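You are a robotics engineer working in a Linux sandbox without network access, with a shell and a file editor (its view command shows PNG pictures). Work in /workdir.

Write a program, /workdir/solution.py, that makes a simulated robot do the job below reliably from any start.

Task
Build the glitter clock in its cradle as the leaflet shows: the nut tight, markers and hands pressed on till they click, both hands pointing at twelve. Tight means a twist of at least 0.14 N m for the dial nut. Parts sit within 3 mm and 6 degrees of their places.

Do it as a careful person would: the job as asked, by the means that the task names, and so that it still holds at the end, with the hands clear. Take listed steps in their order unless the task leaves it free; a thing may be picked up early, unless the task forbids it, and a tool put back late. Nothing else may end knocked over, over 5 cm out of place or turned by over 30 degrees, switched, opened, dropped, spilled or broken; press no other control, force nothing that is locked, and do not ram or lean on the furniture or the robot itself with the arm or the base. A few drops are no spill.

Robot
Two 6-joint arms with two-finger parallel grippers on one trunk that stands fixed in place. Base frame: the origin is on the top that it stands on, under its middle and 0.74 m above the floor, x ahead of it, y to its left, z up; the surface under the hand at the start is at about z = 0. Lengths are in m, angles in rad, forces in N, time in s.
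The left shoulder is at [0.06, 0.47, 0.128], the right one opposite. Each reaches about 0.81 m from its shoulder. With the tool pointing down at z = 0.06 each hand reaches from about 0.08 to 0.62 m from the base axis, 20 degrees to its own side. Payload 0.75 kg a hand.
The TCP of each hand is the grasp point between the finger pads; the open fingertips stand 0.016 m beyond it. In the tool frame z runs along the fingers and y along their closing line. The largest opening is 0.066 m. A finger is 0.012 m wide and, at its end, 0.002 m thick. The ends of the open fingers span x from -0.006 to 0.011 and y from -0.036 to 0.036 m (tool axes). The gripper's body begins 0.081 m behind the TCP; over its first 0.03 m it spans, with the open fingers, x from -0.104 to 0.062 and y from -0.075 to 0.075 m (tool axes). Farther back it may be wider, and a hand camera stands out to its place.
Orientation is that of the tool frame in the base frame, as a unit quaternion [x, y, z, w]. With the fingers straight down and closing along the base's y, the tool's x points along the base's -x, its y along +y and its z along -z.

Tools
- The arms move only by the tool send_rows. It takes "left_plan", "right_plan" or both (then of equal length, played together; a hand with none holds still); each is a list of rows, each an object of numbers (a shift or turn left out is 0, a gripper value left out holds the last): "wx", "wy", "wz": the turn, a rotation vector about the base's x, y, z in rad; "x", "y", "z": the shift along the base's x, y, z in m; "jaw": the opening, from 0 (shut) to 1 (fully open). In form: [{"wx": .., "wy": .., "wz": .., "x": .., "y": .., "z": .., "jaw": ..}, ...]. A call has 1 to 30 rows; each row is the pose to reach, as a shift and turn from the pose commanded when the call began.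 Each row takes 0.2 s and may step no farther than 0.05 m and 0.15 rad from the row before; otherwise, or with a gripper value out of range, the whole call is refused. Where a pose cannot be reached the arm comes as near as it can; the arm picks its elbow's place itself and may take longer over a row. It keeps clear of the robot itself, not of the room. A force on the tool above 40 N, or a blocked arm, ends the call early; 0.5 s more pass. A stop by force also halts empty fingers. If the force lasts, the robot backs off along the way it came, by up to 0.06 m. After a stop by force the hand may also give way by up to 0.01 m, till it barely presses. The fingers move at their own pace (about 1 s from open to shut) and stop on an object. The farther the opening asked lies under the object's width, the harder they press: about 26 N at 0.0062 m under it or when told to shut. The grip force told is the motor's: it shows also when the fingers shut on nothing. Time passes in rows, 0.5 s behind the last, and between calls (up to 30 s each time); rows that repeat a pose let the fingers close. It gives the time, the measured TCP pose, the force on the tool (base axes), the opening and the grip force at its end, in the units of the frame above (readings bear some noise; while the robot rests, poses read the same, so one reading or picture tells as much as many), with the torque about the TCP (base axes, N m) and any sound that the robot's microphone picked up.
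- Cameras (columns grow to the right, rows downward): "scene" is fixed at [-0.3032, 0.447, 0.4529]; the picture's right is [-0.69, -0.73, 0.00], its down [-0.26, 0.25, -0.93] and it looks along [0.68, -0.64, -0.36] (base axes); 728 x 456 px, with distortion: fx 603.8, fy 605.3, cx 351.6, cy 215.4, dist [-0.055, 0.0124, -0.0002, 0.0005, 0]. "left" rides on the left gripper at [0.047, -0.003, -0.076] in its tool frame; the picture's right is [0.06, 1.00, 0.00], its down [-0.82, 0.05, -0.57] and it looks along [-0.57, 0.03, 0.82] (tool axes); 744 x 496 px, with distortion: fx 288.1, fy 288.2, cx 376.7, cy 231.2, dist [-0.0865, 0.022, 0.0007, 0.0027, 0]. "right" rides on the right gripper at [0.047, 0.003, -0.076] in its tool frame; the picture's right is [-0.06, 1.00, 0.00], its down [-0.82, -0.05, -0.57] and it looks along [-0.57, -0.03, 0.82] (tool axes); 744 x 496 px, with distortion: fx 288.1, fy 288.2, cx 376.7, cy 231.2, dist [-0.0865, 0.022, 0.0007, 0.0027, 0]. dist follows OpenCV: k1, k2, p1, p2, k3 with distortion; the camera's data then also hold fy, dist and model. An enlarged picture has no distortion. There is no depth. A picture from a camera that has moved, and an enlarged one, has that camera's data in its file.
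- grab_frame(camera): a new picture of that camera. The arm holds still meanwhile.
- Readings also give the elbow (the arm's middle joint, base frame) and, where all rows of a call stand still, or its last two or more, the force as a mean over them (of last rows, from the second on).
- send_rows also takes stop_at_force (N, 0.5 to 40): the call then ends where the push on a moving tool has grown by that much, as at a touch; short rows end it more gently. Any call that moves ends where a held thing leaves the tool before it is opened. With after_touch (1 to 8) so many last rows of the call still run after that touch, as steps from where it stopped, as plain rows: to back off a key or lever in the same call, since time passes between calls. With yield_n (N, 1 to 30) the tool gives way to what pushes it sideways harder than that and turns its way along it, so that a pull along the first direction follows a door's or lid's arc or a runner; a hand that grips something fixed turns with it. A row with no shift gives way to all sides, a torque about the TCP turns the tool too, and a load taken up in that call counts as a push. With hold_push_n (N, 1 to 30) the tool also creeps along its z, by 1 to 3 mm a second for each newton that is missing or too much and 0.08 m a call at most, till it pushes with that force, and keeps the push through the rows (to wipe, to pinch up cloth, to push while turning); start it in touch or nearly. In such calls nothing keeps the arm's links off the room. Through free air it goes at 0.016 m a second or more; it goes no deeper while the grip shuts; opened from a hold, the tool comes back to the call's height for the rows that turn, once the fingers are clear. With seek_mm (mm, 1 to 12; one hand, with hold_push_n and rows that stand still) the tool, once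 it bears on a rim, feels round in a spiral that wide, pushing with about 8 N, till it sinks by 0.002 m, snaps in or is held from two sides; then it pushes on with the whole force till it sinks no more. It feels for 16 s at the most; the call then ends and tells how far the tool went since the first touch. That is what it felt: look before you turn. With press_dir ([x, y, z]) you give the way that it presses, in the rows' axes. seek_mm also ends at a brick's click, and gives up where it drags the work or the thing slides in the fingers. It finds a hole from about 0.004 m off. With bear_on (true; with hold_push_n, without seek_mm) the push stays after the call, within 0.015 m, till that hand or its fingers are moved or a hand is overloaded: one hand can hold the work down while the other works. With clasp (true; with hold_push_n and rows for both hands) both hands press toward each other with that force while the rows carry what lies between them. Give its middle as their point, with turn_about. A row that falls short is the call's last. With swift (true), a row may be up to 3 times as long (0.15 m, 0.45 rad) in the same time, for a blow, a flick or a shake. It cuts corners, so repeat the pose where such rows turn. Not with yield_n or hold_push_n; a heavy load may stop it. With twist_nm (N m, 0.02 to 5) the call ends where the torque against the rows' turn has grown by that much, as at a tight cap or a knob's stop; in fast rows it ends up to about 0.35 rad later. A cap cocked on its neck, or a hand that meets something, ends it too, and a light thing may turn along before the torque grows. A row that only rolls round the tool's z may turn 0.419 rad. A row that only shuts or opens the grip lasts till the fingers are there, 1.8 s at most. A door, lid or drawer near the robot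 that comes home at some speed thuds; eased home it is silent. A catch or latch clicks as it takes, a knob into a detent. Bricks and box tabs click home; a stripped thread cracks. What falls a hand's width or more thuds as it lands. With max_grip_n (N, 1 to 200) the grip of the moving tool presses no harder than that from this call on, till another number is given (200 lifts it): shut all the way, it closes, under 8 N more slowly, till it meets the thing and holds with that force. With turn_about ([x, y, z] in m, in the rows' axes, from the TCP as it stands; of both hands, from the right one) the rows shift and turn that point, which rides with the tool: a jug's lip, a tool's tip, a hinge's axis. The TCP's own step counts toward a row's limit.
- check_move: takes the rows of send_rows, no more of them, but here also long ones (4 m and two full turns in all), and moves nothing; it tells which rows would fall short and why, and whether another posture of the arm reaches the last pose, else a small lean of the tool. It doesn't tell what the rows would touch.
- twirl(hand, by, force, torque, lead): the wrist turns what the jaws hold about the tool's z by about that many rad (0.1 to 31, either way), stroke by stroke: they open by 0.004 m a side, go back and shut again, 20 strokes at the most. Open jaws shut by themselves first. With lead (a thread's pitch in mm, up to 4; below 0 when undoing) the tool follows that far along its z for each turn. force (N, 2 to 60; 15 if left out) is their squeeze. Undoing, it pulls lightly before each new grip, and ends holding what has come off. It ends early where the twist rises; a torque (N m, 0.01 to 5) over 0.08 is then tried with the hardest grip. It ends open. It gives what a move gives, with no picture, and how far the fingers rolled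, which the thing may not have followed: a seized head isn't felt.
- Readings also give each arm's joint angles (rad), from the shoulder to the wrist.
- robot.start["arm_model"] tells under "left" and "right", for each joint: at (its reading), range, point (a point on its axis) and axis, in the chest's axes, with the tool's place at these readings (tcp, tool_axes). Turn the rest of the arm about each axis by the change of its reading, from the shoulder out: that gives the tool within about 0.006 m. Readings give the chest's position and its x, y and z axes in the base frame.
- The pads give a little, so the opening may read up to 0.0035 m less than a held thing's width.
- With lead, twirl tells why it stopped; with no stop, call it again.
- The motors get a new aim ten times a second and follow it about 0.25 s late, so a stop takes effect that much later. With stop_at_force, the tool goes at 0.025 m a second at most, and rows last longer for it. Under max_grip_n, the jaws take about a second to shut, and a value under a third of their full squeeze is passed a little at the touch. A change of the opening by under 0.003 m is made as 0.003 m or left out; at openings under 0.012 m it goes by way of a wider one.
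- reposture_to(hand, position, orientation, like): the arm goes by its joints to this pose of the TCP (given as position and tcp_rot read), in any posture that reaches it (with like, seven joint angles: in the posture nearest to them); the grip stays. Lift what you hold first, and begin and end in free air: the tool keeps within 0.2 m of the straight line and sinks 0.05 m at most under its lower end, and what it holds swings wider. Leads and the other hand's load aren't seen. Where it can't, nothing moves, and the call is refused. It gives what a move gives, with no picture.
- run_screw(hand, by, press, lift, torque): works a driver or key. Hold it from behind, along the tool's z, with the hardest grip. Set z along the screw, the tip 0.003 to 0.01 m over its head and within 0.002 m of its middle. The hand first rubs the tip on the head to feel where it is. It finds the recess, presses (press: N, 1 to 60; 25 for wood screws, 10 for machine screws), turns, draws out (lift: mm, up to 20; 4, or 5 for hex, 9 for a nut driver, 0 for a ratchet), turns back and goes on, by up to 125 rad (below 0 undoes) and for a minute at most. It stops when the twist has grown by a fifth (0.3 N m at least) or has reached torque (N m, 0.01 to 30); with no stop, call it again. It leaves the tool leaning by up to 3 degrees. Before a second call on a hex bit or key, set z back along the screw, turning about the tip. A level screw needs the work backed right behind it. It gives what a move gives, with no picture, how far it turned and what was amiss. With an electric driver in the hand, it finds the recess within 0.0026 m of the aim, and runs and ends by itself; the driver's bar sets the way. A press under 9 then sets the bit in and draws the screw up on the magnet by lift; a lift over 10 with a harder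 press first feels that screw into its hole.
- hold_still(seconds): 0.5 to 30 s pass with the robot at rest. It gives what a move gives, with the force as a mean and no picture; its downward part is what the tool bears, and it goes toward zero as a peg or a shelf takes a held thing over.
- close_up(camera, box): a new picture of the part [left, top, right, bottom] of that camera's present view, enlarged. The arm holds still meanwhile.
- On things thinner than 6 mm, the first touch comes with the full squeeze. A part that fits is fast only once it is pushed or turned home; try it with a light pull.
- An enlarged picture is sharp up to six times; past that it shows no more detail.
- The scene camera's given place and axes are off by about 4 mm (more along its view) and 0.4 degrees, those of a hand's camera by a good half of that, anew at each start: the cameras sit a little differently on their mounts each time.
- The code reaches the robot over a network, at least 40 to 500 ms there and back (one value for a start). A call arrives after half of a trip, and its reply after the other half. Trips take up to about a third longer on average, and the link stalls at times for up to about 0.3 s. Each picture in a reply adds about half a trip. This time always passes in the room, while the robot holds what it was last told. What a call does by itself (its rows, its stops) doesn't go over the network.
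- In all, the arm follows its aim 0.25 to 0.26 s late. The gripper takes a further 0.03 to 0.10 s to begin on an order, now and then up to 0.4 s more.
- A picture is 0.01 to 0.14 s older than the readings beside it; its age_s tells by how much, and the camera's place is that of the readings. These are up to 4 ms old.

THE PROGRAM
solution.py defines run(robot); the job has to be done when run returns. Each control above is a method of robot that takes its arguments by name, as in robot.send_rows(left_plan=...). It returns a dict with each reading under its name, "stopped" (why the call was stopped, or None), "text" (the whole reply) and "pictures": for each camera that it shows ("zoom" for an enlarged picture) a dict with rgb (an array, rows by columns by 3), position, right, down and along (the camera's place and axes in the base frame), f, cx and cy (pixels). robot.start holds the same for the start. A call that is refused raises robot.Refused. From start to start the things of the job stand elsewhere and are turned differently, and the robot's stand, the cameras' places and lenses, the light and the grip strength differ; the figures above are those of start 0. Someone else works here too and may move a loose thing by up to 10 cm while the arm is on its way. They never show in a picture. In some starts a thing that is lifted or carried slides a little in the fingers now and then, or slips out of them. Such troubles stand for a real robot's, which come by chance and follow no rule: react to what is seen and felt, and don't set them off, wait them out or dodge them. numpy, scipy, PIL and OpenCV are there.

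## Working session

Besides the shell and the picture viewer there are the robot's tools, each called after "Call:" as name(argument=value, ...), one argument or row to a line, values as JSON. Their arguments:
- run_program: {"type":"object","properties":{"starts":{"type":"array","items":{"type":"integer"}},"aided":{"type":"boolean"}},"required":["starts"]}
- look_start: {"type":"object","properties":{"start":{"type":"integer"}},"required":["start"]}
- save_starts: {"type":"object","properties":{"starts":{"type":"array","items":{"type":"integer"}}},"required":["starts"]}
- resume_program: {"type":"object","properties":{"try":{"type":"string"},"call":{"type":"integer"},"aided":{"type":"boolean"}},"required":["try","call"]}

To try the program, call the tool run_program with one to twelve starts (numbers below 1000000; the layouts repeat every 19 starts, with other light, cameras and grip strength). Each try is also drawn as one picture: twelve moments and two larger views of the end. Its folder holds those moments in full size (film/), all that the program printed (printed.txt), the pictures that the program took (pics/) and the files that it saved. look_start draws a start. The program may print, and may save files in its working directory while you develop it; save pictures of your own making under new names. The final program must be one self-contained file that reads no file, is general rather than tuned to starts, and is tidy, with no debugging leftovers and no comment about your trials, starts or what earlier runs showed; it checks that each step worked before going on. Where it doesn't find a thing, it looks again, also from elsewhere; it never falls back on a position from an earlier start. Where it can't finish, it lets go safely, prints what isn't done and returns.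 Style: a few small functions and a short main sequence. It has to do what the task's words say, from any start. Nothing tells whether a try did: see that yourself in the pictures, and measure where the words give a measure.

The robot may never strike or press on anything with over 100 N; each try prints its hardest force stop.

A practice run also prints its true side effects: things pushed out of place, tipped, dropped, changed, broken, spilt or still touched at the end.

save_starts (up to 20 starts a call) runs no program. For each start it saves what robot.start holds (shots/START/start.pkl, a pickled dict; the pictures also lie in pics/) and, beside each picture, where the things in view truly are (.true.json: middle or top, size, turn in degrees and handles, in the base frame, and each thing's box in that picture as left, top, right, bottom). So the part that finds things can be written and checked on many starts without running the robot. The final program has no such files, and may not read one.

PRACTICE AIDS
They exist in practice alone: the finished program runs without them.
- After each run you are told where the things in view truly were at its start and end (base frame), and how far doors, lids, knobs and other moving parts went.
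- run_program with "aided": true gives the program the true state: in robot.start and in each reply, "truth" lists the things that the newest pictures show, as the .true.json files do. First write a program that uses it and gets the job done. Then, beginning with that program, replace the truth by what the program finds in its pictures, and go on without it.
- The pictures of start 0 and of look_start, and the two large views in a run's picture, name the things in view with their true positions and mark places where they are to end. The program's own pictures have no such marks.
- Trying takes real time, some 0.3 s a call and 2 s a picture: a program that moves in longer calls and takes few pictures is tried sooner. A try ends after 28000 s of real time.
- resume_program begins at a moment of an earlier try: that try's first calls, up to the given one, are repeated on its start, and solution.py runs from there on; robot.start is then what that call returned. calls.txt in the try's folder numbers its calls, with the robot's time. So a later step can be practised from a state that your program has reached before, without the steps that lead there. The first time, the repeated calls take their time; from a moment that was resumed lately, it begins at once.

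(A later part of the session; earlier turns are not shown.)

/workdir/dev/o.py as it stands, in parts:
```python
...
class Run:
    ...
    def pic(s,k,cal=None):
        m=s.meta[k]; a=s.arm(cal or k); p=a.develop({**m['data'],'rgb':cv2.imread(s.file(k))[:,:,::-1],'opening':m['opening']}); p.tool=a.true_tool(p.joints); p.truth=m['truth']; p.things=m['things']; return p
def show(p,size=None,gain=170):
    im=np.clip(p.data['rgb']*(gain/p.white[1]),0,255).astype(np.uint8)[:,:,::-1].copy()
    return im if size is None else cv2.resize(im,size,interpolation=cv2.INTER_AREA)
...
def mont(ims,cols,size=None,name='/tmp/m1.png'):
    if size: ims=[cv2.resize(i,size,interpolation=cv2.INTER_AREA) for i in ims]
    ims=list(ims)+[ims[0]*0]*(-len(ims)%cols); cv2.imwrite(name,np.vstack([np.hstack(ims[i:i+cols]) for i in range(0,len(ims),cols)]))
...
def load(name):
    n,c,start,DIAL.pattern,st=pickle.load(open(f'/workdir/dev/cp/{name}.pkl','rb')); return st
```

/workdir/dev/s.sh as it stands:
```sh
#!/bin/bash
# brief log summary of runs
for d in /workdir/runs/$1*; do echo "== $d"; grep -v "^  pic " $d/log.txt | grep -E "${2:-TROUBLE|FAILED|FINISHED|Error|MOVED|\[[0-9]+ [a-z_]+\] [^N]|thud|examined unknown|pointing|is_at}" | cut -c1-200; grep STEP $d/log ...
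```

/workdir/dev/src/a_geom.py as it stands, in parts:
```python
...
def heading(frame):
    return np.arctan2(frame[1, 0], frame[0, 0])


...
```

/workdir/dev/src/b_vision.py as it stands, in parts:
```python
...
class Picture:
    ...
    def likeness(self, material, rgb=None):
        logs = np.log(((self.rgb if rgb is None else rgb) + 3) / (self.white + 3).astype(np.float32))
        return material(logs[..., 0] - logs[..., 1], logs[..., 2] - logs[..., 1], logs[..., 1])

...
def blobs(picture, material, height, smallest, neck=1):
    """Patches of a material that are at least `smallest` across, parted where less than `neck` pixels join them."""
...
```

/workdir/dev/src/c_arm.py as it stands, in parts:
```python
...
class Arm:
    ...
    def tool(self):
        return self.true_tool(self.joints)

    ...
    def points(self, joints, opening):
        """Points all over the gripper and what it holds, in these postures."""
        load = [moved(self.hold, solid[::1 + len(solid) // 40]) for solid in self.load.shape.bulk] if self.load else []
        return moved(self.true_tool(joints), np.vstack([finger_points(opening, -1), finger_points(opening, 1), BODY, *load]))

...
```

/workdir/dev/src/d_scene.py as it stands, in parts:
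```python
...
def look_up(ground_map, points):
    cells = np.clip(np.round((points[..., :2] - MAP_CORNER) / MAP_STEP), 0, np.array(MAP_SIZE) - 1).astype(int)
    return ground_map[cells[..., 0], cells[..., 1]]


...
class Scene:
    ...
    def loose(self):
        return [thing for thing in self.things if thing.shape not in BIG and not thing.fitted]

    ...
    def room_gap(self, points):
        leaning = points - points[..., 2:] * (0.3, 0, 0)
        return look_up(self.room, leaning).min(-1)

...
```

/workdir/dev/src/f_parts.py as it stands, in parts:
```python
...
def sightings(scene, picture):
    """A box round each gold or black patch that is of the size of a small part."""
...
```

```bash
cd /workdir/dev; ./s.sh 043
```

```text
== /workdir/runs/043_start1
  [271 send_rows] stopped in row 19 (right hand): the torque grew by the amount asked; the commanded pose is now the measured one []
  examined unknown [318.7 -374.2   8.1] 0 0.06
  examined unknown [339.1 -419.5   8.0] 0 0.01
  [688 send_rows] stopped in row 4 (right hand): the force on the tool passed its limit at 44 N (the readings are from after the stop); the commanded pose is now the measured one []
  examined unknown [675.5 -368.0   8.3] 0 0.14
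  MOVED tray [292.2  17.0   0.0] [303.1   6.1   0.3] 0.9961571870870328
  MOVED tray [303.1   6.1   0.0] [290.7  15.2   1.3] 0.9993607792246186
  pointing -0.5 [ -0.5  -0.2  -0.2   2.6  -7.3  -9.4]
  examined unknown [453.6  68.8   8.4] 0 0.05
  examined unknown [437.4  88.3   8.4] 0 0.27
  examined unknown [647.1 -358.2   8.0] 0 0.0
TROUBLE the minute hand no minute hand is to be seen
  [1169 send_rows] stopped in row 3 (right hand): the force on the tool passed its limit at 40 N (the readings are from after the stop); the commanded pose is now the measured one []
TROUBLE the minute hand the right arm was stopped on its way: stopped in row 3 (right hand): the force on the tool passed its limit at 40 N (the readings are from after the stop); the commanded pose i
  MOVED tray [290.7  15.2   0.0] [304.2   6.0  -1.7] 1.005513616634662
  MOVED tray [304.2   6.0   0.0] [291.6  15.6   0.9] 0.9882152100385472
  pointing -1.1 [ -0.1  -0.3   0.0  -5.1  -9.0 -19.8]
FINISHED 2492.8 1276
STEP the minute hand's direction 0 t 2478.8 call 1270
```

```bash
cd /workdir/runs/043_start1; grep -v "^  pic " log.txt | cut -c1-170 | sed -n 1,140p
```

```text
RESTORED /workdir/dev/cp/041_start1_s03.npy 0.0005999999999999756
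STEP tightening the nut 0 t 377.4 call 196
   sight [  0.4   0.3  -0.3  -0.3  -0.1   4.1] 0.59 230
   stroke 4.4 0 [  0.6   1.1  17.6]
   sight [  0.4   0.1   0.4   0.3   0.3   2.4] 0.6 201
   stroke 8.9 0 [ -1.0  -1.8  13.7]
   sight [ -2.0   0.5  -0.3   0.2   0.2 -41.4] 0.62 211
   stroke 13.3 0 [  0.1  -1.2  14.7]
   sight [ -0.7   0.5   0.3  -0.4   0.1 -17.6] 0.61 205
   stroke 17.8 0 [  0.4  -0.9  14.7]
   sight [ -0.5  -0.7  -0.3   0.1  -0.4 -11.0] 0.61 206
   stroke 22.2 0 [  0.2  -0.5  15.2]
   sight [ -0.1   0.8  -0.1  -0.1  -0.2 -10.6] 0.6 206
   stroke 26.6 0 [ -0.2  -0.3  15.6]
   sight [ -0.8  -0.4   0.4  -0.1   0.3 -11.9] 0.61 202
   stroke 31.1 0 [  0.3   1.3  13.9]
   sight [  0.5   0.8  -0.2   0.0  -0.1   0.4] 0.6 200
   stroke 35.5 0 [ -1.5  -2.8  11.8]
   sight [ -2.5  -0.4   0.0  -0.3   0.6 -40.6] 0.63 212
  [271 send_rows] stopped in row 19 (right hand): the torque grew by the amount asked; the commanded pose is now the measured one []
   stroke 38.2 0 [  0.0   0.0  13.7]
   sight [ -0.7  -0.1  -0.2   0.8  -0.0   6.3] 0.62 203
    twist 0.25 0.0205
    twist 0.25 0.0205
    twist 0.24 0.0209
    twist 0.11 0.0205
   stroke 38.8 0.25 [ -2.6  -1.2  11.5]
   sight [ -1.6  -2.9   0.3  -0.8   0.0 -45.5] 0.62 205
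    twist 0.22 0.0201
    twist 0.28 0.0201
   stroke 39.1 0.28 [  0.2  -0.1  13.1]
  cpu 3.3
CHECKPOINT s04 call 300 t 594.5
STEP the marker at 12 0 t 594.5 call 300
  plan large marker right 1.8 0.0
   hover [ -0.2  -0.0  -0.0   0.4   0.6   3.6] 0.63
   gripped 0.0144 [  0.6  -0.9   0.5  -1.1   3.2  -0.3]
   hold [ -0.7   0.2  -0.2  -1.9   7.3  -2.2] 0.49 0.0144
   hold [  0.4   0.1  -0.2  -1.4  28.6  -3.4] 0.59 0.0144
   sight [ -1.0   0.2  -0.3   1.4   1.3 -27.8] 0.84 153
   hold [ -0.2  -0.1  -0.0   1.3   3.7   2.4] 0.65 0.0144
   sight [  0.2   0.1   0.1   1.0  -0.3   0.3] 0.85 147
   lower [  0.3   0.8   1.0   7.5   0.3   1.6] [ -3.7  -3.2  -0.9]
  [328 send_rows] None ['heard: snap']
   hold [ -0.6  -0.1   0.3   0.5 -29.2   2.3] 0.37 0.0144
   pressed 27 5.5 True
  cpu 1.2
CHECKPOINT s05 call 332 t 653.9
STEP the marker at 3 0 t 653.9 call 332
   recognise [('nut', 0.27), ('large marker', 0.69), ('minute hand', 0.18), ('lying large marker', 0.4), ('lying large marker', 0.39)]
  examined large marker [246.6  39.2  13.6] -140 0.69
  plan large marker right 2.2 0.3
   hover [ -0.2  -0.4  -0.0   0.6   0.3  -1.9] 0.6
   gripped 0.0144 [ -1.2   1.4   0.1   3.6   2.3   0.8]
   hold [ -0.7   0.3  -0.0  -1.1  -2.2   8.1] 0.64 0.0144
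   hold [ -0.2   0.1   0.2   0.6 -14.7   1.5] 0.5 0.0144
   sight [ -0.2   0.0   0.3  -0.9   1.1  12.4] 0.76 116
   hold [  0.5   0.1   0.3   1.4 -13.5   0.9] 0.45 0.0144
   sight [ -0.1  -0.2  -0.3  -0.5   0.8  -0.8] 0.74 107
   lower [  1.5   0.6   1.4   5.9  -2.3  -0.6] [ -1.4   0.9  -0.1]
  [368 send_rows] None ['heard: snap']
   hold [ -0.1   0.0  -0.0   0.1  -1.0   1.6] 0.25 0.0144
   pressed 27 5.5 True
  cpu 1.8
CHECKPOINT s06 call 372 t 725.9
STEP the marker at 6 0 t 725.9 call 372
   recognise [('nut', 0.24), ('large marker', 0.69), ('minute hand', 0.18), ('lying large marker', 0.39), ('lying large marker', 0.38)]
  examined large marker [336.9  -5.0  13.4] 101 0.69
  plan large marker right 2.2 0.3
   hover [ -0.1   0.0  -0.0  -0.8  -0.3   0.5] 0.62
   gripped 0.0144 [ -0.5   0.5   1.9   3.6  -6.9   5.3]
   hold [ -0.1   0.3  -0.3  -4.9  20.9  -0.4] 0.79 0.0144
   hold [  0.1   0.2  -0.2  -2.0  19.3  -1.8] 0.54 0.0144
   sight [  0.6  -0.3   0.1   0.2  -0.8   7.4] 0.75 47
   hold [ -0.1  -0.1  -0.1  -0.5   8.1   1.0] 0.8 0.0144
   sight [  0.1  -0.3   0.2   0.3  -0.7  -0.1] 0.66 47
   lower [  0.2  -0.3   1.4   2.6  -3.5   7.5] [  4.3   2.7   3.7]
  [410 send_rows] None ['heard: snap']
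   hold [  0.3   0.1   0.1   0.3   0.6  -0.6] 0.3 0.0144
   pressed 27 5.2 True
  cpu 1.9
CHECKPOINT s07 call 414 t 804.3
STEP the marker at 9 0 t 804.3 call 414
   recognise [('nut', 0.18), ('large marker', 0.72), ('minute hand', 0.16), ('lying large marker', 0.43), ('lying large marker', 0.41)]
  examined large marker [289.2  84.1  14.0] 91 0.72
  plan large marker right 3.7 1.1
   hover [  0.1   0.1   0.1   0.5   1.9  -5.2] 0.69
   gripped 0.0144 [ -0.0   0.4   3.5   4.6   2.2   0.6]
   hold [ -0.0   0.0   0.3  -2.7  -9.4   1.4] 0.83 0.0144
   hold [  0.1   0.1   0.3  -2.1 -14.3   1.1] 0.69 0.0144
   sight [ -0.1  -0.1  -0.2  -0.3  -1.1  -5.5] 0.81 107
   hold [ -0.3   0.1  -0.2  -2.3   9.2   2.0] 0.53 0.0144
   sight [  0.2   0.1  -0.2  -0.4  -1.3  -0.1] 0.8 91
   lower [  0.5   0.5   1.4   7.9   2.7  -1.1] [ -0.4   0.4   2.4]
  [447 send_rows] None ['heard: snap']
   hold [ -0.1  -0.0  -0.0   0.1  -2.2   0.3] 0.31 0.0144
   pressed 27 4.4 True
  cpu 1.9
CHECKPOINT s08 call 451 t 874.5
STEP the marker at 1 0 t 874.5 call 451
   recognise [('small marker', 0.06), ('hour hand', 0.03), ('lying small marker', 0.0), ('lying small marker', 0.0)]
  examined unknown [318.7 -374.2   8.1] 0 0.06
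   recognise [('small marker', 0.0), ('hour hand', 0.01), ('lying small marker', 0.0), ('lying small marker', 0.0)]
  examined unknown [339.1 -419.5   8.0] 0 0.01
   recognise [('small marker', 0.37), ('hour hand', 0.12), ('lying small marker', 0.73), ('lying small marker', 0.75)]
   recognise [('small marker', 0.39), ('hour hand', 0.14), ('lying small marker', 0.75), ('lying small marker', 0.68)]
  examined lying small marker [109.6 -107.4   7.7] -66 0.75
  plan lying small marker right 3.3 0.2
   hover [ -0.2   0.2   0.2  -0.5   0.8  12.8] 0.87
   gripped 0.0114 [ -0.4   0.0   0.8  -3.6   1.1   6.2]
   hold [ -0.1  -0.0   0.1   1.2   4.5  -1.3] 0.66 0.0114
   hold [ -0.9   0.1  -0.3   0.2 -20.5  -4.0] 0.68 0.0114
   lower [  2.3  -0.8   1.5   2.1  -3.2  -9.5] [  1.6   3.6  -2.2]
   recognise [('small marker', 0.32), ('hour hand', 0.11), ('lying small marker', 0.86), ('lying small marker', 0.81)]
   recognise [('small marker', 0.33), ('hour hand', 0.13), ('lying small marker', 0.89), ('lying small marker', 0.8)]
  examined lying small marker [223.4 -156.4   7.7] -101 0.89
  plan lying small marker right 4.7 0.3
   hover [ -0.1   0.2   0.1  -0.0   0.4   2.8] 0.99
   gripped 0.0114 [  0.3  -0.8   0.3  -2.2  -0.2   2.5]
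   hold [  0.3   0.0  -0.6  -0.9 -19.1   4.4] 0.98 0.0114
   hold [ -0.1   0.0  -0.0   0.5  -6.2  -4.2] 0.24 0.0114
   lower [ -0.0   0.2   1.0   7.1  -5.1  -3.1] [ -0.9  -4.8   0.1]
   recognise [('small marker', 0.73), ('hour hand', 0.18), ('lying small marker', 0.37), ('lying small marker', 0.35)]
  examined small marker [259.5 -119.5   8.8] -95 0.73
  plan small marker right 1.8 0.0
   hover [  0.2  -0.1   0.1  -1.4   1.7  -2.5] 0.67
   gripped 0.0118 [  0.8   0.6   1.3   2.1  -1.0   1.2]
   hold [ -0.5  -0.1  -0.2   2.2   3.4  -0.1] 0.36 0.0118
   hold [  0.4   0.2   0.1  -4.7   6.2  -0.7] 0.62 0.0118
   sight [ -0.5   0.3  -0.0   1.3   1.0  -5.8] 0.83 138
   hold [  0.1   0.1   0.0  -0.3   3.7  -0.4] 0.81 0.0118
   sight [  0.1  -0.2   0.0   0.2  -0.0  -0.1] 0.83 136
   lower [  1.0   1.2   2.6  -1.7   0.9  -7.5] [ -9.3  -7.5  -2.8]
  [548 send_rows] None ['heard: snap']
   hold [ -0.7   0.0   0.2  -2.1 -41.5  -0.1] 0.5 0.0118
   pressed 27 4.9 True
  cpu 16.5
CHECKPOINT s09 call 552 t 1077.2
STEP the marker at 2 0 t 1077.2 call 552
   recognise [('small marker', 0.76), ('hour hand', 0.12), ('lying small marker', 0.35), ('lying small marker', 0.35)]
```

View /workdir/runs/043_start1/film.png

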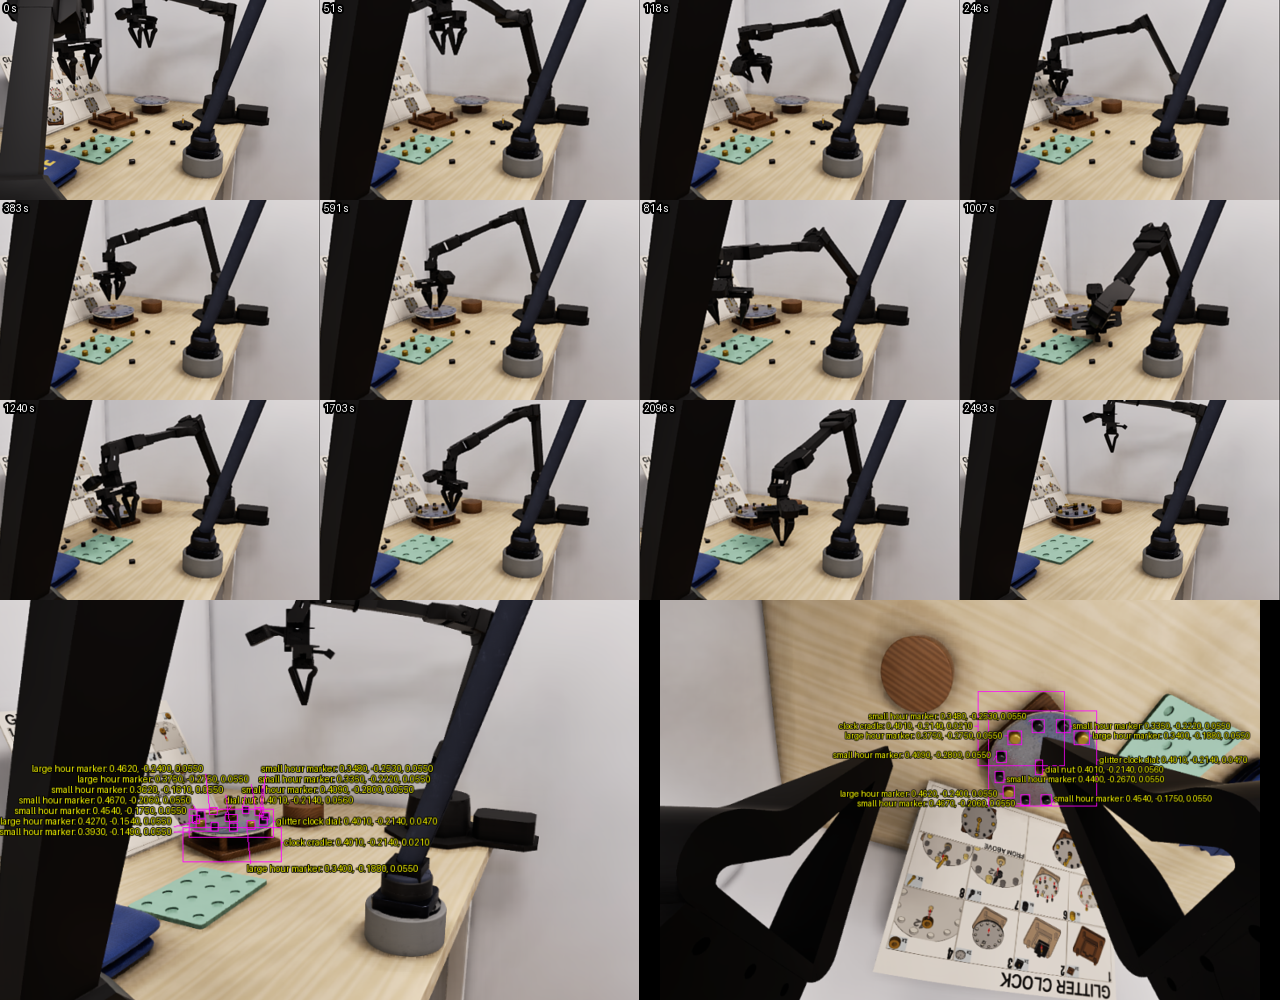

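```bash
cd /workdir/runs/043_start1; grep -v "^  pic " log.txt | cut -c1-150 | sed -n '141,$p' | grep -v -E "recognise|sight|hover|cpu|CHECKPOINT" | sed -e 's/  */ /g' | head -150
```

```text
 examined small marker [163.6 -62.5 9.4] 132 0.76
 plan small marker right 1.8 0.0
 gripped 0.0114 [ -1.0 -0.2 -2.1 -4.0 7.2 -1.3]
 hold [ 0.1 0.2 -0.2 2.2 34.6 -3.6] 0.85 0.0114
 hold [ 0.2 0.0 0.1 -0.1 -6.0 -0.6] 0.98 0.0114
 hold [ -0.1 0.1 0.2 0.1 -21.0 -1.5] 0.9 0.0114
 lower [ 0.5 0.3 2.1 5.6 -4.2 -1.3] [ -5.5 -2.5 -1.4]
 [587 send_rows] None ['heard: snap']
 hold [ -0.4 0.0 -0.1 0.9 1.3 -0.8] 0.39 0.0114
 pressed 27 4.8 True
STEP the marker at 4 0 t 1149.5 call 591
 examined small marker in a pocket [290.5 39.4 13.7] 106 0.71
 plan small marker in a pocket right 2.1 0.2
 gripped 0.0118 [ 0.0 0.3 0.2 4.5 -1.1 -2.9]
 hold [ 0.1 0.1 -0.4 -1.5 50.6 0.5] 0.85 0.0118
 hold [ -0.3 0.1 0.1 -5.1 -11.4 1.1] 0.9 0.0118
 hold [ 0.1 -0.0 0.1 -0.1 -10.2 -0.6] 0.82 0.0118
 lower [ 0.4 0.1 1.8 5.9 -4.9 -1.9] [ -3.7 -2.6 0.6]
 [626 send_rows] None ['heard: snap']
 hold [ -0.6 0.1 0.1 -1.5 -22.1 0.3] 0.44 0.0118
 pressed 27 4.6 True
STEP the marker at 5 0 t 1221.3 call 630
 examined lying small marker [155.2 58.8 8.5] 126 0.78
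 plan lying small marker right inf 0.6
 plan lying small marker right 1.7 0.6
 gripped 0.011 [ -1.5 -2.3 0.9 -4.7 1.3 2.7]
 hold [ -0.7 0.2 -0.1 -2.2 -4.3 -2.3] 0.67 0.011
 hold [ -0.2 0.0 -0.1 -0.8 -2.9 -6.8] 0.99 0.011
 lower [ 1.1 1.4 2.2 4.7 -3.3 -0.5] [ -0.1 -2.2 -1.4]
 examined lying small marker [200.6 -36.6 8.2] 81 0.86
 plan lying small marker right 2.8 0.3
 gripped 0.0114 [ 0.3 0.0 -2.1 -4.4 -2.4 -0.6]
 hold [ -0.6 0.2 -0.5 1.2 -54.7 4.9] 0.99 0.0114
 hold [ 1.0 -0.0 0.4 -0.4 6.3 -0.9] 1.0 0.0114
 [688 send_rows] stopped in row 4 (right hand): the force on the tool passed its limit at 44 N (the readings are from after the stop); the commanded 
 lower [ -0.1 0.6 17.5 0.3 1.7 -1.8] [ 0.7 0.5 -4.7]
 examined lying small marker [183.5 -82.5 8.5] -132 0.87
 plan lying small marker right 2.8 0.2
 gripped 0.011 [ -0.5 -0.5 1.5 -8.1 -0.4 1.5]
 hold [ -0.1 0.4 -0.1 -2.6 -19.5 22.9] 0.89 0.011
 hold [ 0.2 -0.3 0.1 3.3 22.7 -8.2] 0.91 0.011
 lower [ -0.1 0.8 2.4 4.9 -0.1 -1.9] [ -0.5 -5.1 -0.5]
 examined small marker [199.2 -78.5 9.1] -136 0.75
 plan small marker right 1.8 0.0
 gripped 0.0114 [ 1.0 -0.1 -0.2 -4.3 -4.0 4.2]
 hold [ 0.0 0.1 -0.4 0.6 50.9 -1.4] 1.03 0.0114
 hold [ 0.1 0.0 -0.0 -0.2 5.7 -0.1] 0.32 0.0114
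 hold [ 0.2 0.0 -0.0 1.0 8.8 -0.1] 0.82 0.0114
 lower [ 0.3 0.0 2.0 2.3 -5.7 7.9] [ -1.9 -2.0 0.7]
 [749 send_rows] None ['heard: snap']
 hold [ 0.1 0.1 0.1 1.4 -1.3 -0.5] 0.52 0.0114
 pressed 27 3.9 True
STEP the marker at 7 0 t 1475.0 call 753
 examined small marker in a pocket [335.4 40.5 13.6] 91 0.73
 examined lying small marker [391.2 -82.8 8.3] 13 0.85
 plan lying small marker right 3.9 0.2
 gripped 0.0114 [ -0.6 0.1 -0.3 4.1 -3.1 -3.0]
 hold [ 0.5 0.0 0.4 0.3 42.4 -4.2] 0.79 0.0114
 hold [ -0.2 -0.0 0.4 0.2 8.1 -0.4] 0.72 0.0114
 lower [ 0.7 -0.6 0.9 -0.1 -4.4 5.3] [ 1.3 3.6 -2.0]
 examined small marker [319.1 -100.6 9.2] -145 0.72
 plan small marker right 1.8 0.0
 gripped 0.0114 [ -0.3 -0.2 1.5 3.1 -1.5 2.2]
 hold [ -0.3 0.2 -0.0 -5.1 5.3 -0.4] 0.68 0.0114
 hold [ 0.3 0.2 -0.2 1.3 36.2 -1.7] 0.8 0.0114
 hold [ -0.0 0.1 -0.1 -1.0 16.4 0.7] 0.94 0.0114
 lower [ -0.6 0.4 2.1 4.1 -5.5 -1.1] [ -0.7 -0.1 0.8]
 [823 send_rows] None ['heard: snap']
 hold [ -0.3 0.1 -0.0 0.3 4.4 0.4] 0.45 0.0114
 pressed 27 4.7 True
STEP the marker at 8 0 t 1624.0 call 827
 plan small marker in a pocket right 2.1 0.3
 gripped 0.0114 [ -1.3 -1.4 -4.4 -5.3 1.4 0.6]
 hold [ 0.2 0.2 -0.3 2.4 38.2 -4.4] 0.92 0.0114
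 hold [ -0.3 0.2 -0.0 2.6 -4.4 -4.1] 0.75 0.0114
 hold [ -0.3 -0.1 -0.2 -4.0 8.1 3.2] 0.84 0.0114
 lower [ 0.7 0.8 3.3 0.9 -4.4 -1.7] [ -0.5 -0.4 0.5]
 hold [ 0.2 0.1 0.0 5.9 8.5 -4.8] 0.98 0.0114
 pressed 27 1.4 False
 hold [ 0.3 -0.2 -0.1 -6.3 8.7 6.8] 0.83 0.0114
 lower [ 0.3 -0.2 3.5 8.9 -2.8 -2.7] [ 0.4 1.7 1.1]
 hold [ -0.4 0.3 0.1 7.0 -11.9 -7.2] 0.93 0.0114
 pressed 29 1.5 False
 hold [ 0.3 0.2 -0.0 0.1 14.5 -5.1] 0.87 0.0114
 lower [ 0.3 -0.5 3.4 -0.2 0.8 -1.7] [ 2.5 3.4 2.2]
 hold [ -0.8 -0.1 0.3 -2.5 -31.2 4.0] 0.91 0.0114
 pressed 31 1.8 False
 hold [ 0.7 0.1 -0.2 -1.0 22.9 -3.3] 0.84 0.0114
 lower [ 0.4 0.5 3.0 2.0 3.2 -1.3] [ -1.2 -1.7 -1.0]
 hold [ -0.5 -0.1 0.2 0.7 -21.2 1.1] 0.85 0.0114
 pressed 33 2.2 False
 [913 send_rows] None ['heard: snap']
 lower [ 0.0 0.5 0.8 2.2 -5.8 -3.0] [ -2.2 -2.6 2.1]
STEP the marker at 10 0 t 1784.3 call 917
 examined unknown [675.5 -368.0 8.3] 0 0.14
 examined lying small marker [285.7 -36.9 11.9] -153 0.56
 plan lying small marker right 3.8 1.2
 gripped 0.0118 [ -2.3 -2.0 -1.4 -2.4 3.9 3.0]
 hold [ -0.3 0.1 -0.0 0.5 6.7 3.4] 0.39 0.0114
 hold [ 0.6 0.2 0.1 1.4 -4.4 9.0] 0.54 0.0114
 lower [ 0.4 0.5 -0.5 0.4 0.7 3.2] [ -1.6 -5.0 -0.4]
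 examined small marker [276.2 -115.0 8.8] -92 0.74
 plan small marker right 1.8 0.0
 gripped 0.0114 [ -0.3 -0.4 1.3 -5.4 -5.1 -1.9]
 hold [ 0.3 -0.1 -0.4 -1.6 55.1 0.4] 0.93 0.0114
 hold [ 0.1 0.2 0.1 -1.9 -10.5 1.5] 0.59 0.0114
 hold [ -0.1 0.3 0.1 -6.9 -12.7 3.8] 0.93 0.0114
 lower [ -0.2 0.1 1.6 4.9 -2.1 1.1] [ 1.6 0.4 2.9]
 [993 send_rows] None ['heard: snap']
 hold [ -0.4 -0.1 -0.1 -0.3 -4.6 0.3] 0.39 0.0114
 pressed 27 4.9 True
STEP the marker at 11 0 t 1944.0 call 997
 examined lying small marker [384.0 72.8 7.3] 3 0.66
 plan lying small marker right inf inf
 plan lying small marker right inf inf
 plan lying small marker left 3.7 0.5
 view [ -9.8 -33.3 -14.9 -78.3 -57.0 30.1] 0.98
 adjust [ 0.2]
 view [ -2.6 4.0 0.7 -4.7 -0.3 2.6] 0.97
 adjust [ 0.5 0.4]
 view [ -6.4 11.2 3.9 10.4 18.2 -3.0] 0.99
 adjust [ 0.4 0.3 0.1]
 view [ 1.4 -0.2 0.3 0.3 -2.7 2.2] 0.99
 adjust [ 0.6 0.4 0.4 0.5]
 view [ 0.3 0.2 -0.0 0.7 0.2 0.8] 0.99
 adjust [ 0.6 0.4 0.4 0.4 0.2]
 view [ 1.5 0.6 -0.8 -1.1 35.1 2.7] 0.9
 adjust [ 1.1 1.2 1.2 0.5 0.7 5.6]
 view [ 0.0 0.5 0.2 0.9 -2.5 -0.5] 1.0
 adjust [ 0.5 0.4 0.5 0.5 0.2 0.4]
 view [ -0.4 -0.2 0.2 2.4 0.1 -0.9] 0.98
 adjust [ 0.4 0.4 0.5 0.6 0.3 0.5 0.5]
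 MOVED tray [292.2 17.0 0.0] [303.1 6.1 0.3] 0.9961571870870328
 examined lying small marker [397.9 58.4 7.5] -1 0.88
 plan lying small marker left 3.6 0.3
 gripped 0.0114 [ -1.6 1.4 -1.6 0.2 0.9 -6.8]
 hold [ -0.2 -0.1 -0.0 0.1 -0.8 0.0] 0.28 0.0114
 hold [ 0.9 0.1 0.1 -0.3 -8.8 -1.2] 0.23 0.0114
 lower [ -0.1 1.0 -1.1 -5.4 -5.3 4.8] [ 0.2 -9.9 -0.8]
 MOVED tray [303.1 6.1 0.0] [290.7 15.2 1.3] 0.9993607792246186
 examined small marker [190.1 -57.4 9.3] -139 0.76
 plan small marker right 1.8 0.0
 gripped 0.0118 [ 0.1 0.3 1.1 4.7 -3.0 1.9]
 hold [ 0.3 0.2 -0.1 -1.5 16.9 0.6] 0.6 0.0118
 hold [ 0.6 0.1 -0.2 -2.5 40.8 0.4] 1.02 0.0118
 hold [ -0.5 0.1 -0.0 -1.6 -3.8 2.6] 0.97 0.0118
 lower [ 0.2 -0.5 2.0 0.7 -3.8 0.5] [ -3.2 -2.2 -0.7]
 [1089 send_rows] None ['heard: snap']
 hold [ 0.3 -0.1 0.0 -0.7 -6.6 -0.5] 0.37 0.0118
 pressed 27 3.9 True
```

```bash
cd /workdir/runs/043_start1; cut -c1-150 log.txt| sed -n '/STEP the hour hand 0/,$p' | grep -v -E "cpu|CHECKPOINT" | sed -e 's/  */ /g' | awk '/^ pic/{printf "p%s ",$2; next}{print}' | head -120; grep -B8 -A3 "688 send" log.txt | cut -c1-150;  sed -n '680,692p;1160,1172p' calls.txt | tr '\n' ';'
```

```text
STEP the hour hand 0 t 2138.6 call 1093
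p254 p255 p256 p257  recognise [('small marker', 0.05), ('hour hand', 0.83), ('lying small marker', 0.12), ('lying small marker', 0.12)]
 examined hour hand [423.9 20.9 5.2] -119 0.83
 plan hour hand right 6.1 5.2
p258  hover [ -0.3 -0.4 0.1 -1.2 0.9 -3.4] 0.88
 gripped 0.0148 [ -0.4 1.6 -0.6 3.4 -1.6 2.3]
p259  hold [ 0.3 0.3 -0.0 0.1 -7.9 21.4] 0.84 0.0148
p260  hold [ 0.5 -0.1 -0.2 -0.5 -2.2 -10.6] 0.84 0.0148
p261  sight [ 0.6 -0.1 -0.0 -5.2 0.4 9.3] 0.78 243
p262  hold [ 0.6 -0.1 -0.0 -0.5 -2.5 -8.1] 0.76 0.0148
p263  sight [ -0.2 -0.0 0.2 -0.9 0.2 -0.1] 0.74 229
 lower [ -0.2 0.3 0.8 -2.8 -2.7 -4.2] [ -1.7 -1.9 -2.6]
 [1136 send_rows] None ['heard: snap']
p264  hold [ -0.3 -0.1 -0.2 -2.4 -5.1 -2.5] 0.82 0.0148
 pressed 27 8.8 True
STEP the hour hand's direction 0 t 2230.7 call 1140
p265 p266  inspected hour hand [ -0.4 -0.2 -0.2 2.6 -7.3 -9.4] 0.65
 pointing -0.5 [ -0.5 -0.2 -0.2 2.6 -7.3 -9.4]
STEP the minute hand 0 t 2240.3 call 1145
p267 p268 p269 p270  recognise [('nut', 0.0), ('large marker', 0.05), ('minute hand', 0.0), ('lying large marker', 0.04), ('lying large marker', 0.04)]
 examined unknown [453.6 68.8 8.4] 0 0.05
p271 p272 p273 p274  recognise [('nut', 0.03), ('large marker', 0.06), ('minute hand', 0.27), ('lying large marker', 0.12), ('lying large marker', 0.12)]
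 examined unknown [437.4 88.3 8.4] 0 0.27
p275 p276 p277 p278  recognise [('nut', 0.0), ('large marker', 0.0), ('minute hand', 0.0), ('lying large marker', 0.0), ('lying large marker', 0.0)]
 examined unknown [647.1 -358.2 8.0] 0 0.0
TROUBLE the minute hand no minute hand is to be seen
p279  [1169 send_rows] stopped in row 3 (right hand): the force on the tool passed its limit at 40 N (the readings are from after the stop); the commanded
TROUBLE the minute hand the right arm was stopped on its way: stopped in row 3 (right hand): the force on the tool passed its limit at 40 N (the readi
p280 p281 p282 p283 p284 p285 p286 p287 p288 p289 p290  MOVED tray [290.7 15.2 0.0] [304.2 6.0 -1.7] 1.005513616634662
STEP the minute hand 2 t 2321.2 call 1193
p291 p292 p293 p294  recognise [('nut', 0.04), ('large marker', 0.09), ('minute hand', 0.85), ('lying large marker', 0.12), ('lying large marker', 0.12)]
 examined minute hand [443.5 87.7 5.8] -83 0.85
 plan minute hand right inf inf
 plan minute hand right inf 8.0
 plan minute hand left 5.3 1.3
p295 p296 p297 p298  recognise [('nut', 0.04), ('large marker', 0.06), ('minute hand', 0.51), ('lying large marker', 0.21), ('lying large marker', 0.21)]
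 examined minute hand [459.2 70.2 4.3] -86 0.51
 plan minute hand left 6.5 2.7
p299  hover [ 0.3 0.0 0.0 1.4 2.1 2.9] 0.77
 gripped 0.0144 [ 0.7 -0.7 -0.7 -4.9 -2.4 -4.5]
p300  hold [ 0.1 -0.1 0.0 0.1 -22.0 9.8] 0.46 0.0144
p301  hold [ 0.3 -0.1 0.1 -0.5 -1.5 5.5] 0.26 0.0144
 lower [ -1.5 0.7 0.6 1.2 1.3 -3.3] [ -1.8 5.4 -0.8]
p302  MOVED tray [304.2 6.0 0.0] [291.6 15.6 0.9] 0.9882152100385472
p303 p304 p305  recognise [('nut', 0.04), ('large marker', 0.14), ('minute hand', 0.59), ('lying large marker', 0.15), ('lying large marker', 0.15)]
 examined minute hand [192.7 -38.3 5.6] -156 0.59
 plan minute hand right 3.0 1.6
p306  hover [ 0.1 -0.4 0.1 -0.3 -2.1 1.3] 0.83
 gripped 0.0144 [ 0.4 0.7 1.4 0.4 -0.1 -2.5]
p307  hold [ 0.5 -0.0 -0.1 -0.1 6.7 7.6] 1.04 0.0144
p308  hold [ -0.6 0.1 -0.1 0.2 7.7 -6.2] 0.75 0.0144
p309  sight [ -0.6 -0.2 -0.4 0.3 1.9 -8.6] 0.78 261
p310  hold [ -0.1 0.1 0.0 -0.1 9.7 -9.0] 0.6 0.0144
p311  sight [ -0.2 0.1 0.1 0.4 0.7 0.1] 0.77 241
 lower [ -0.1 0.4 2.0 2.7 -6.3 0.6] [ -0.9 -2.1 -1.7]
 [1266 send_rows] None ['heard: snap']
p312  hold [ -0.1 0.1 0.0 0.1 4.9 -5.0] 0.4 0.0144
 pressed 27 6.4 True
STEP the minute hand's direction 0 t 2478.8 call 1270
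p313 p314  inspected minute hand [ -0.1 -0.3 0.0 -5.1 -9.0 -19.8] 0.57
 pointing -1.1 [ -0.1 -0.3 0.0 -5.1 -9.0 -19.8]
FINISHED 2492.8 1276
  plan lying small marker right 2.8 0.3
  pic 134 call 672 t 1310.0
   hover [ -0.2   0.2   0.5  -0.9  -3.3  -9.1] 0.97
   gripped 0.0114 [  0.3   0.0  -2.1  -4.4  -2.4  -0.6]
  pic 135 call 681 t 1327.7
   hold [ -0.6   0.2  -0.5   1.2 -54.7   4.9] 0.99 0.0114
  pic 136 call 684 t 1337.0
   hold [  1.0  -0.0   0.4  -0.4   6.3  -0.9] 1.0 0.0114
  [688 send_rows] stopped in row 4 (right hand): the force on the tool passed its limit at 44 N (the readings are from after the stop); the commanded 
   lower [ -0.1   0.6  17.5   0.3   1.7  -1.8] [  0.7   0.5  -4.7]
  pic 137 call 693 t 1354.0
  pic 138 call 694 t 1354.0
680 1327.7 s send_rows;681 1327.9 s close_up;682 1333.3 s send_rows;683 1337.0 s send_rows;684 1337.2 s close_up;685 1339.5 s send_rows;686 1341.4 s send_rows;687 1343.3 s send_rows;688 1344.9 s send_rows;689 1345.8 s send_rows;690 1348.1 s send_rows;691 1350.8 s send_rows;692 1354.0 s send_rows;1160 2266.6 s grab_frame;1161 2266.9 s close_up;1162 2269.2 s send_rows;1163 2269.4 s grab_frame;1164 2269.8 s close_up;1165 2273.5 s send_rows;1166 2278.7 s send_rows;1167 2279.8 s send_rows;1168 2280.0 s grab_frame;1169 2281.4 s send_rows;1170 2283.3 s send_rows;1171 2283.5 s grab_frame;1172 2285.8 s send_rows;
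```

```bash
cd /workdir/dev; export OMP_NUM_THREADS=1; python3 - <<'E'
from o import *
r=Run('043_start1'); st=load('043_start1_s18'); R=st['R']; sc=R.scene
for k in (134,135,136,279,280):
    p=r.pic(k); print(k,p.joints.round(2),p.tool[:3,3].round(3),p.tool[:3,2].round(2), 'gap',R.gap(p.joints[None],0.066).round(3), sc.room_gap(R.points(p.joints[None],0.066)).round(3))
print([ (round(y,2),round(float(look_up(sc.room,np.array([0.2,y,0]))),3)) for y in np.arange(-0.72,-0.6,0.02)])
E
python3 o.py 043_start1 3 520 136 137 279 267 271 272
```

```text
134 [ 1.52  0.49  0.02 -0.69  1.18  1.87] [ 0.201 -0.037  0.04 ] [ 0.55 -0.09 -0.83] gap [0.03] [0.315]
135 [ 1.52  0.5   0.01 -0.69  1.19  1.89] [ 0.202 -0.035  0.04 ] [ 0.55 -0.1  -0.83] gap [0.033] [0.315]
136 [0.9  0.6  0.03 0.69 1.47 0.72] [ 0.178 -0.083  0.032] [-0.76  0.12 -0.63] gap [0.015] [0.185]
279 [-0.3  -0.21  0.11 -0.04  1.65 -0.08] [ 0.335 -0.553  0.249] [-0.01  0.01 -1.  ] gap [0.01] [0.015]
280 [-0.18 -0.19  0.05 -0.05  1.67 -0.07] [ 0.35  -0.524  0.26 ] [ 0.01 -0.01 -1.  ] gap [0.04] [0.045]
[(np.float64(-0.72), -0.08), (np.float64(-0.7), -0.06), (np.float64(-0.68), -0.04), (np.float64(-0.66), -0.02), (np.float64(-0.64), 0.005), (np.float64(-0.62), 0.025)]
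```

View /tmp/m1.png

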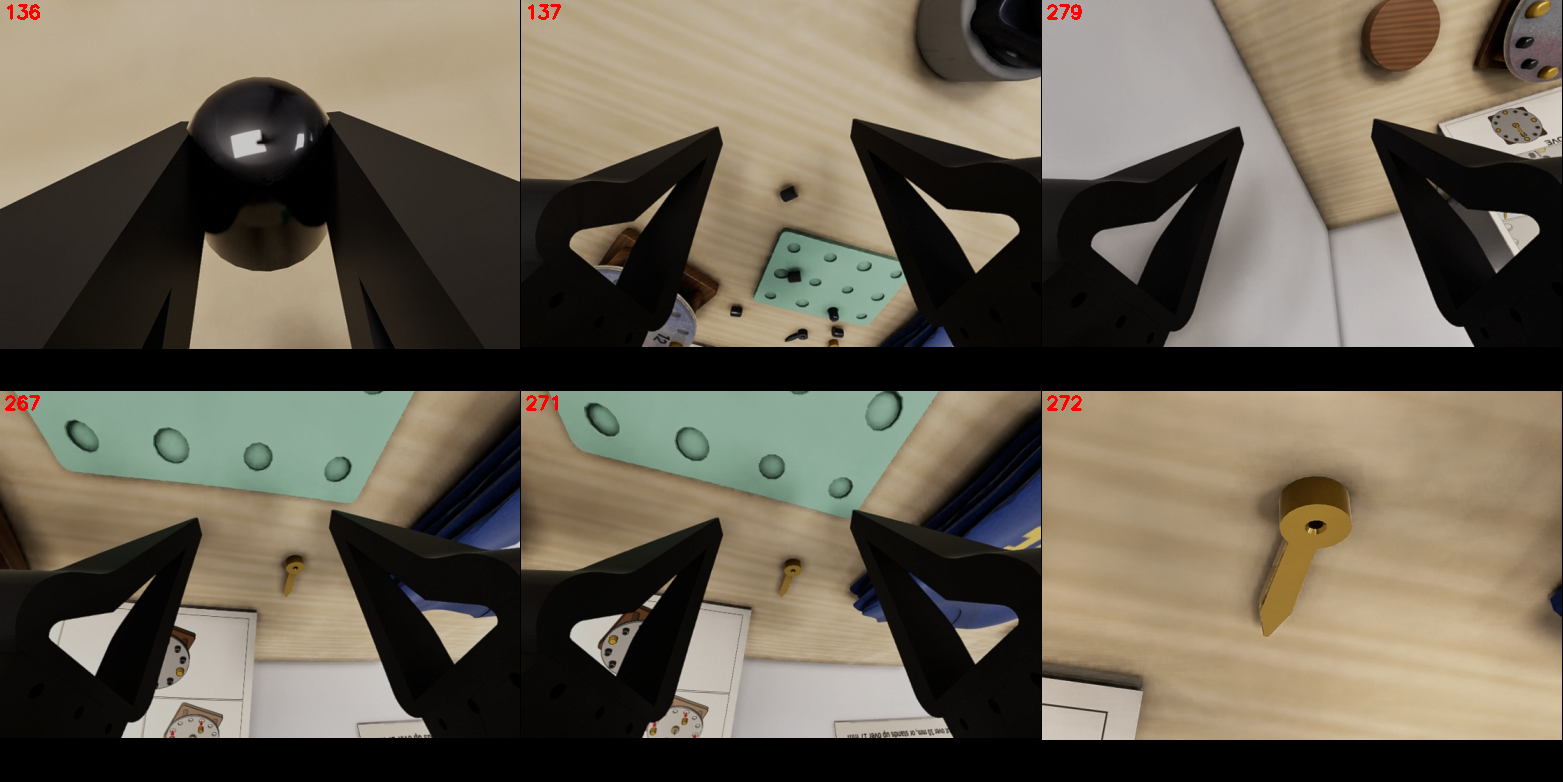

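```bash
cd /workdir/dev; export OMP_NUM_THREADS=1; python3 - <<'E'
from o import *
r=Run('043_start1'); st=load('043_start1_s18'); R=st['R']; sc=R.scene
print([(t.shape.name,(t.middle*1e3).round(),t.sure,t.shape.material.__name__) for t in sc.loose()])
ims=[]
for k in (267,269,271,273):
    p=r.pic(k); s=list(sightings(sc,p)); print(k,p.camera[:3,3].round(3),[((t.middle*1e3).round(),(t.shape.size*1e3).round(),round(heading(t.pose)/DEG),t.shape.material.__name__) for t in s])
    print('   ',[((b.middle*1e3).round(),round(b.width*1e3),round(b.length*1e3),round(b.slant/DEG),b.whole) for b in blobs(p,gold,0.008,0.005)])
for k in (268,270,272,274):
    p=r.pic(k); ims.append(np.hstack([show(p,(372,300)),cv2.resize(np.dstack([p.likeness(gold)*255]*3).astype(np.uint8),(372,300))]))
mont(ims,2)
E
```

```text
[('unknown', array([ 725., -626.,    8.]), False, 'black'), ('unknown', array([ 647., -358.,    8.]), False, 'gold'), ('unknown', array([ 709., -362.,    8.]), False, 'black'), ('unknown', array([ 319., -374.,    8.]), True, 'black'), ('unknown', array([ 339., -420.,    8.]), True, 'black'), ('unknown', array([ 675., -368.,    8.]), True, 'black'), ('unknown', array([454.,  69.,   8.]), False, 'gold'), ('unknown', array([338., -50.,   8.]), False, 'black')]
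267 [0.294 0.033 0.117] [(array([437.,  88.,   8.]), array([59., 16., 16.]), 11, 'gold')]
    [(array([437.,  88.]), 16, 59, 55, np.True_)]
269 [ 0.421 -0.088  0.126] [(array([442.,  80.,   8.]), array([58., 23., 16.]), 172, 'gold')]
    [(array([442.,  80.]), 23, 58, 55, np.True_), (array([606., -65.]), 11, 26, 58, np.True_)]
271 [0.287 0.027 0.124] [(array([438.,  88.,   8.]), array([61., 16., 16.]), 11, 'gold')]
    [(array([438.,  88.]), 16, 61, 54, np.True_)]
273 [ 0.428 -0.074  0.128] [(array([442.,  80.,   8.]), array([59., 22., 16.]), 174, 'gold')]
    [(array([442.,  80.]), 22, 59, 52, np.True_), (array([567., -19.]), 9, 18, 51, np.True_)]
```

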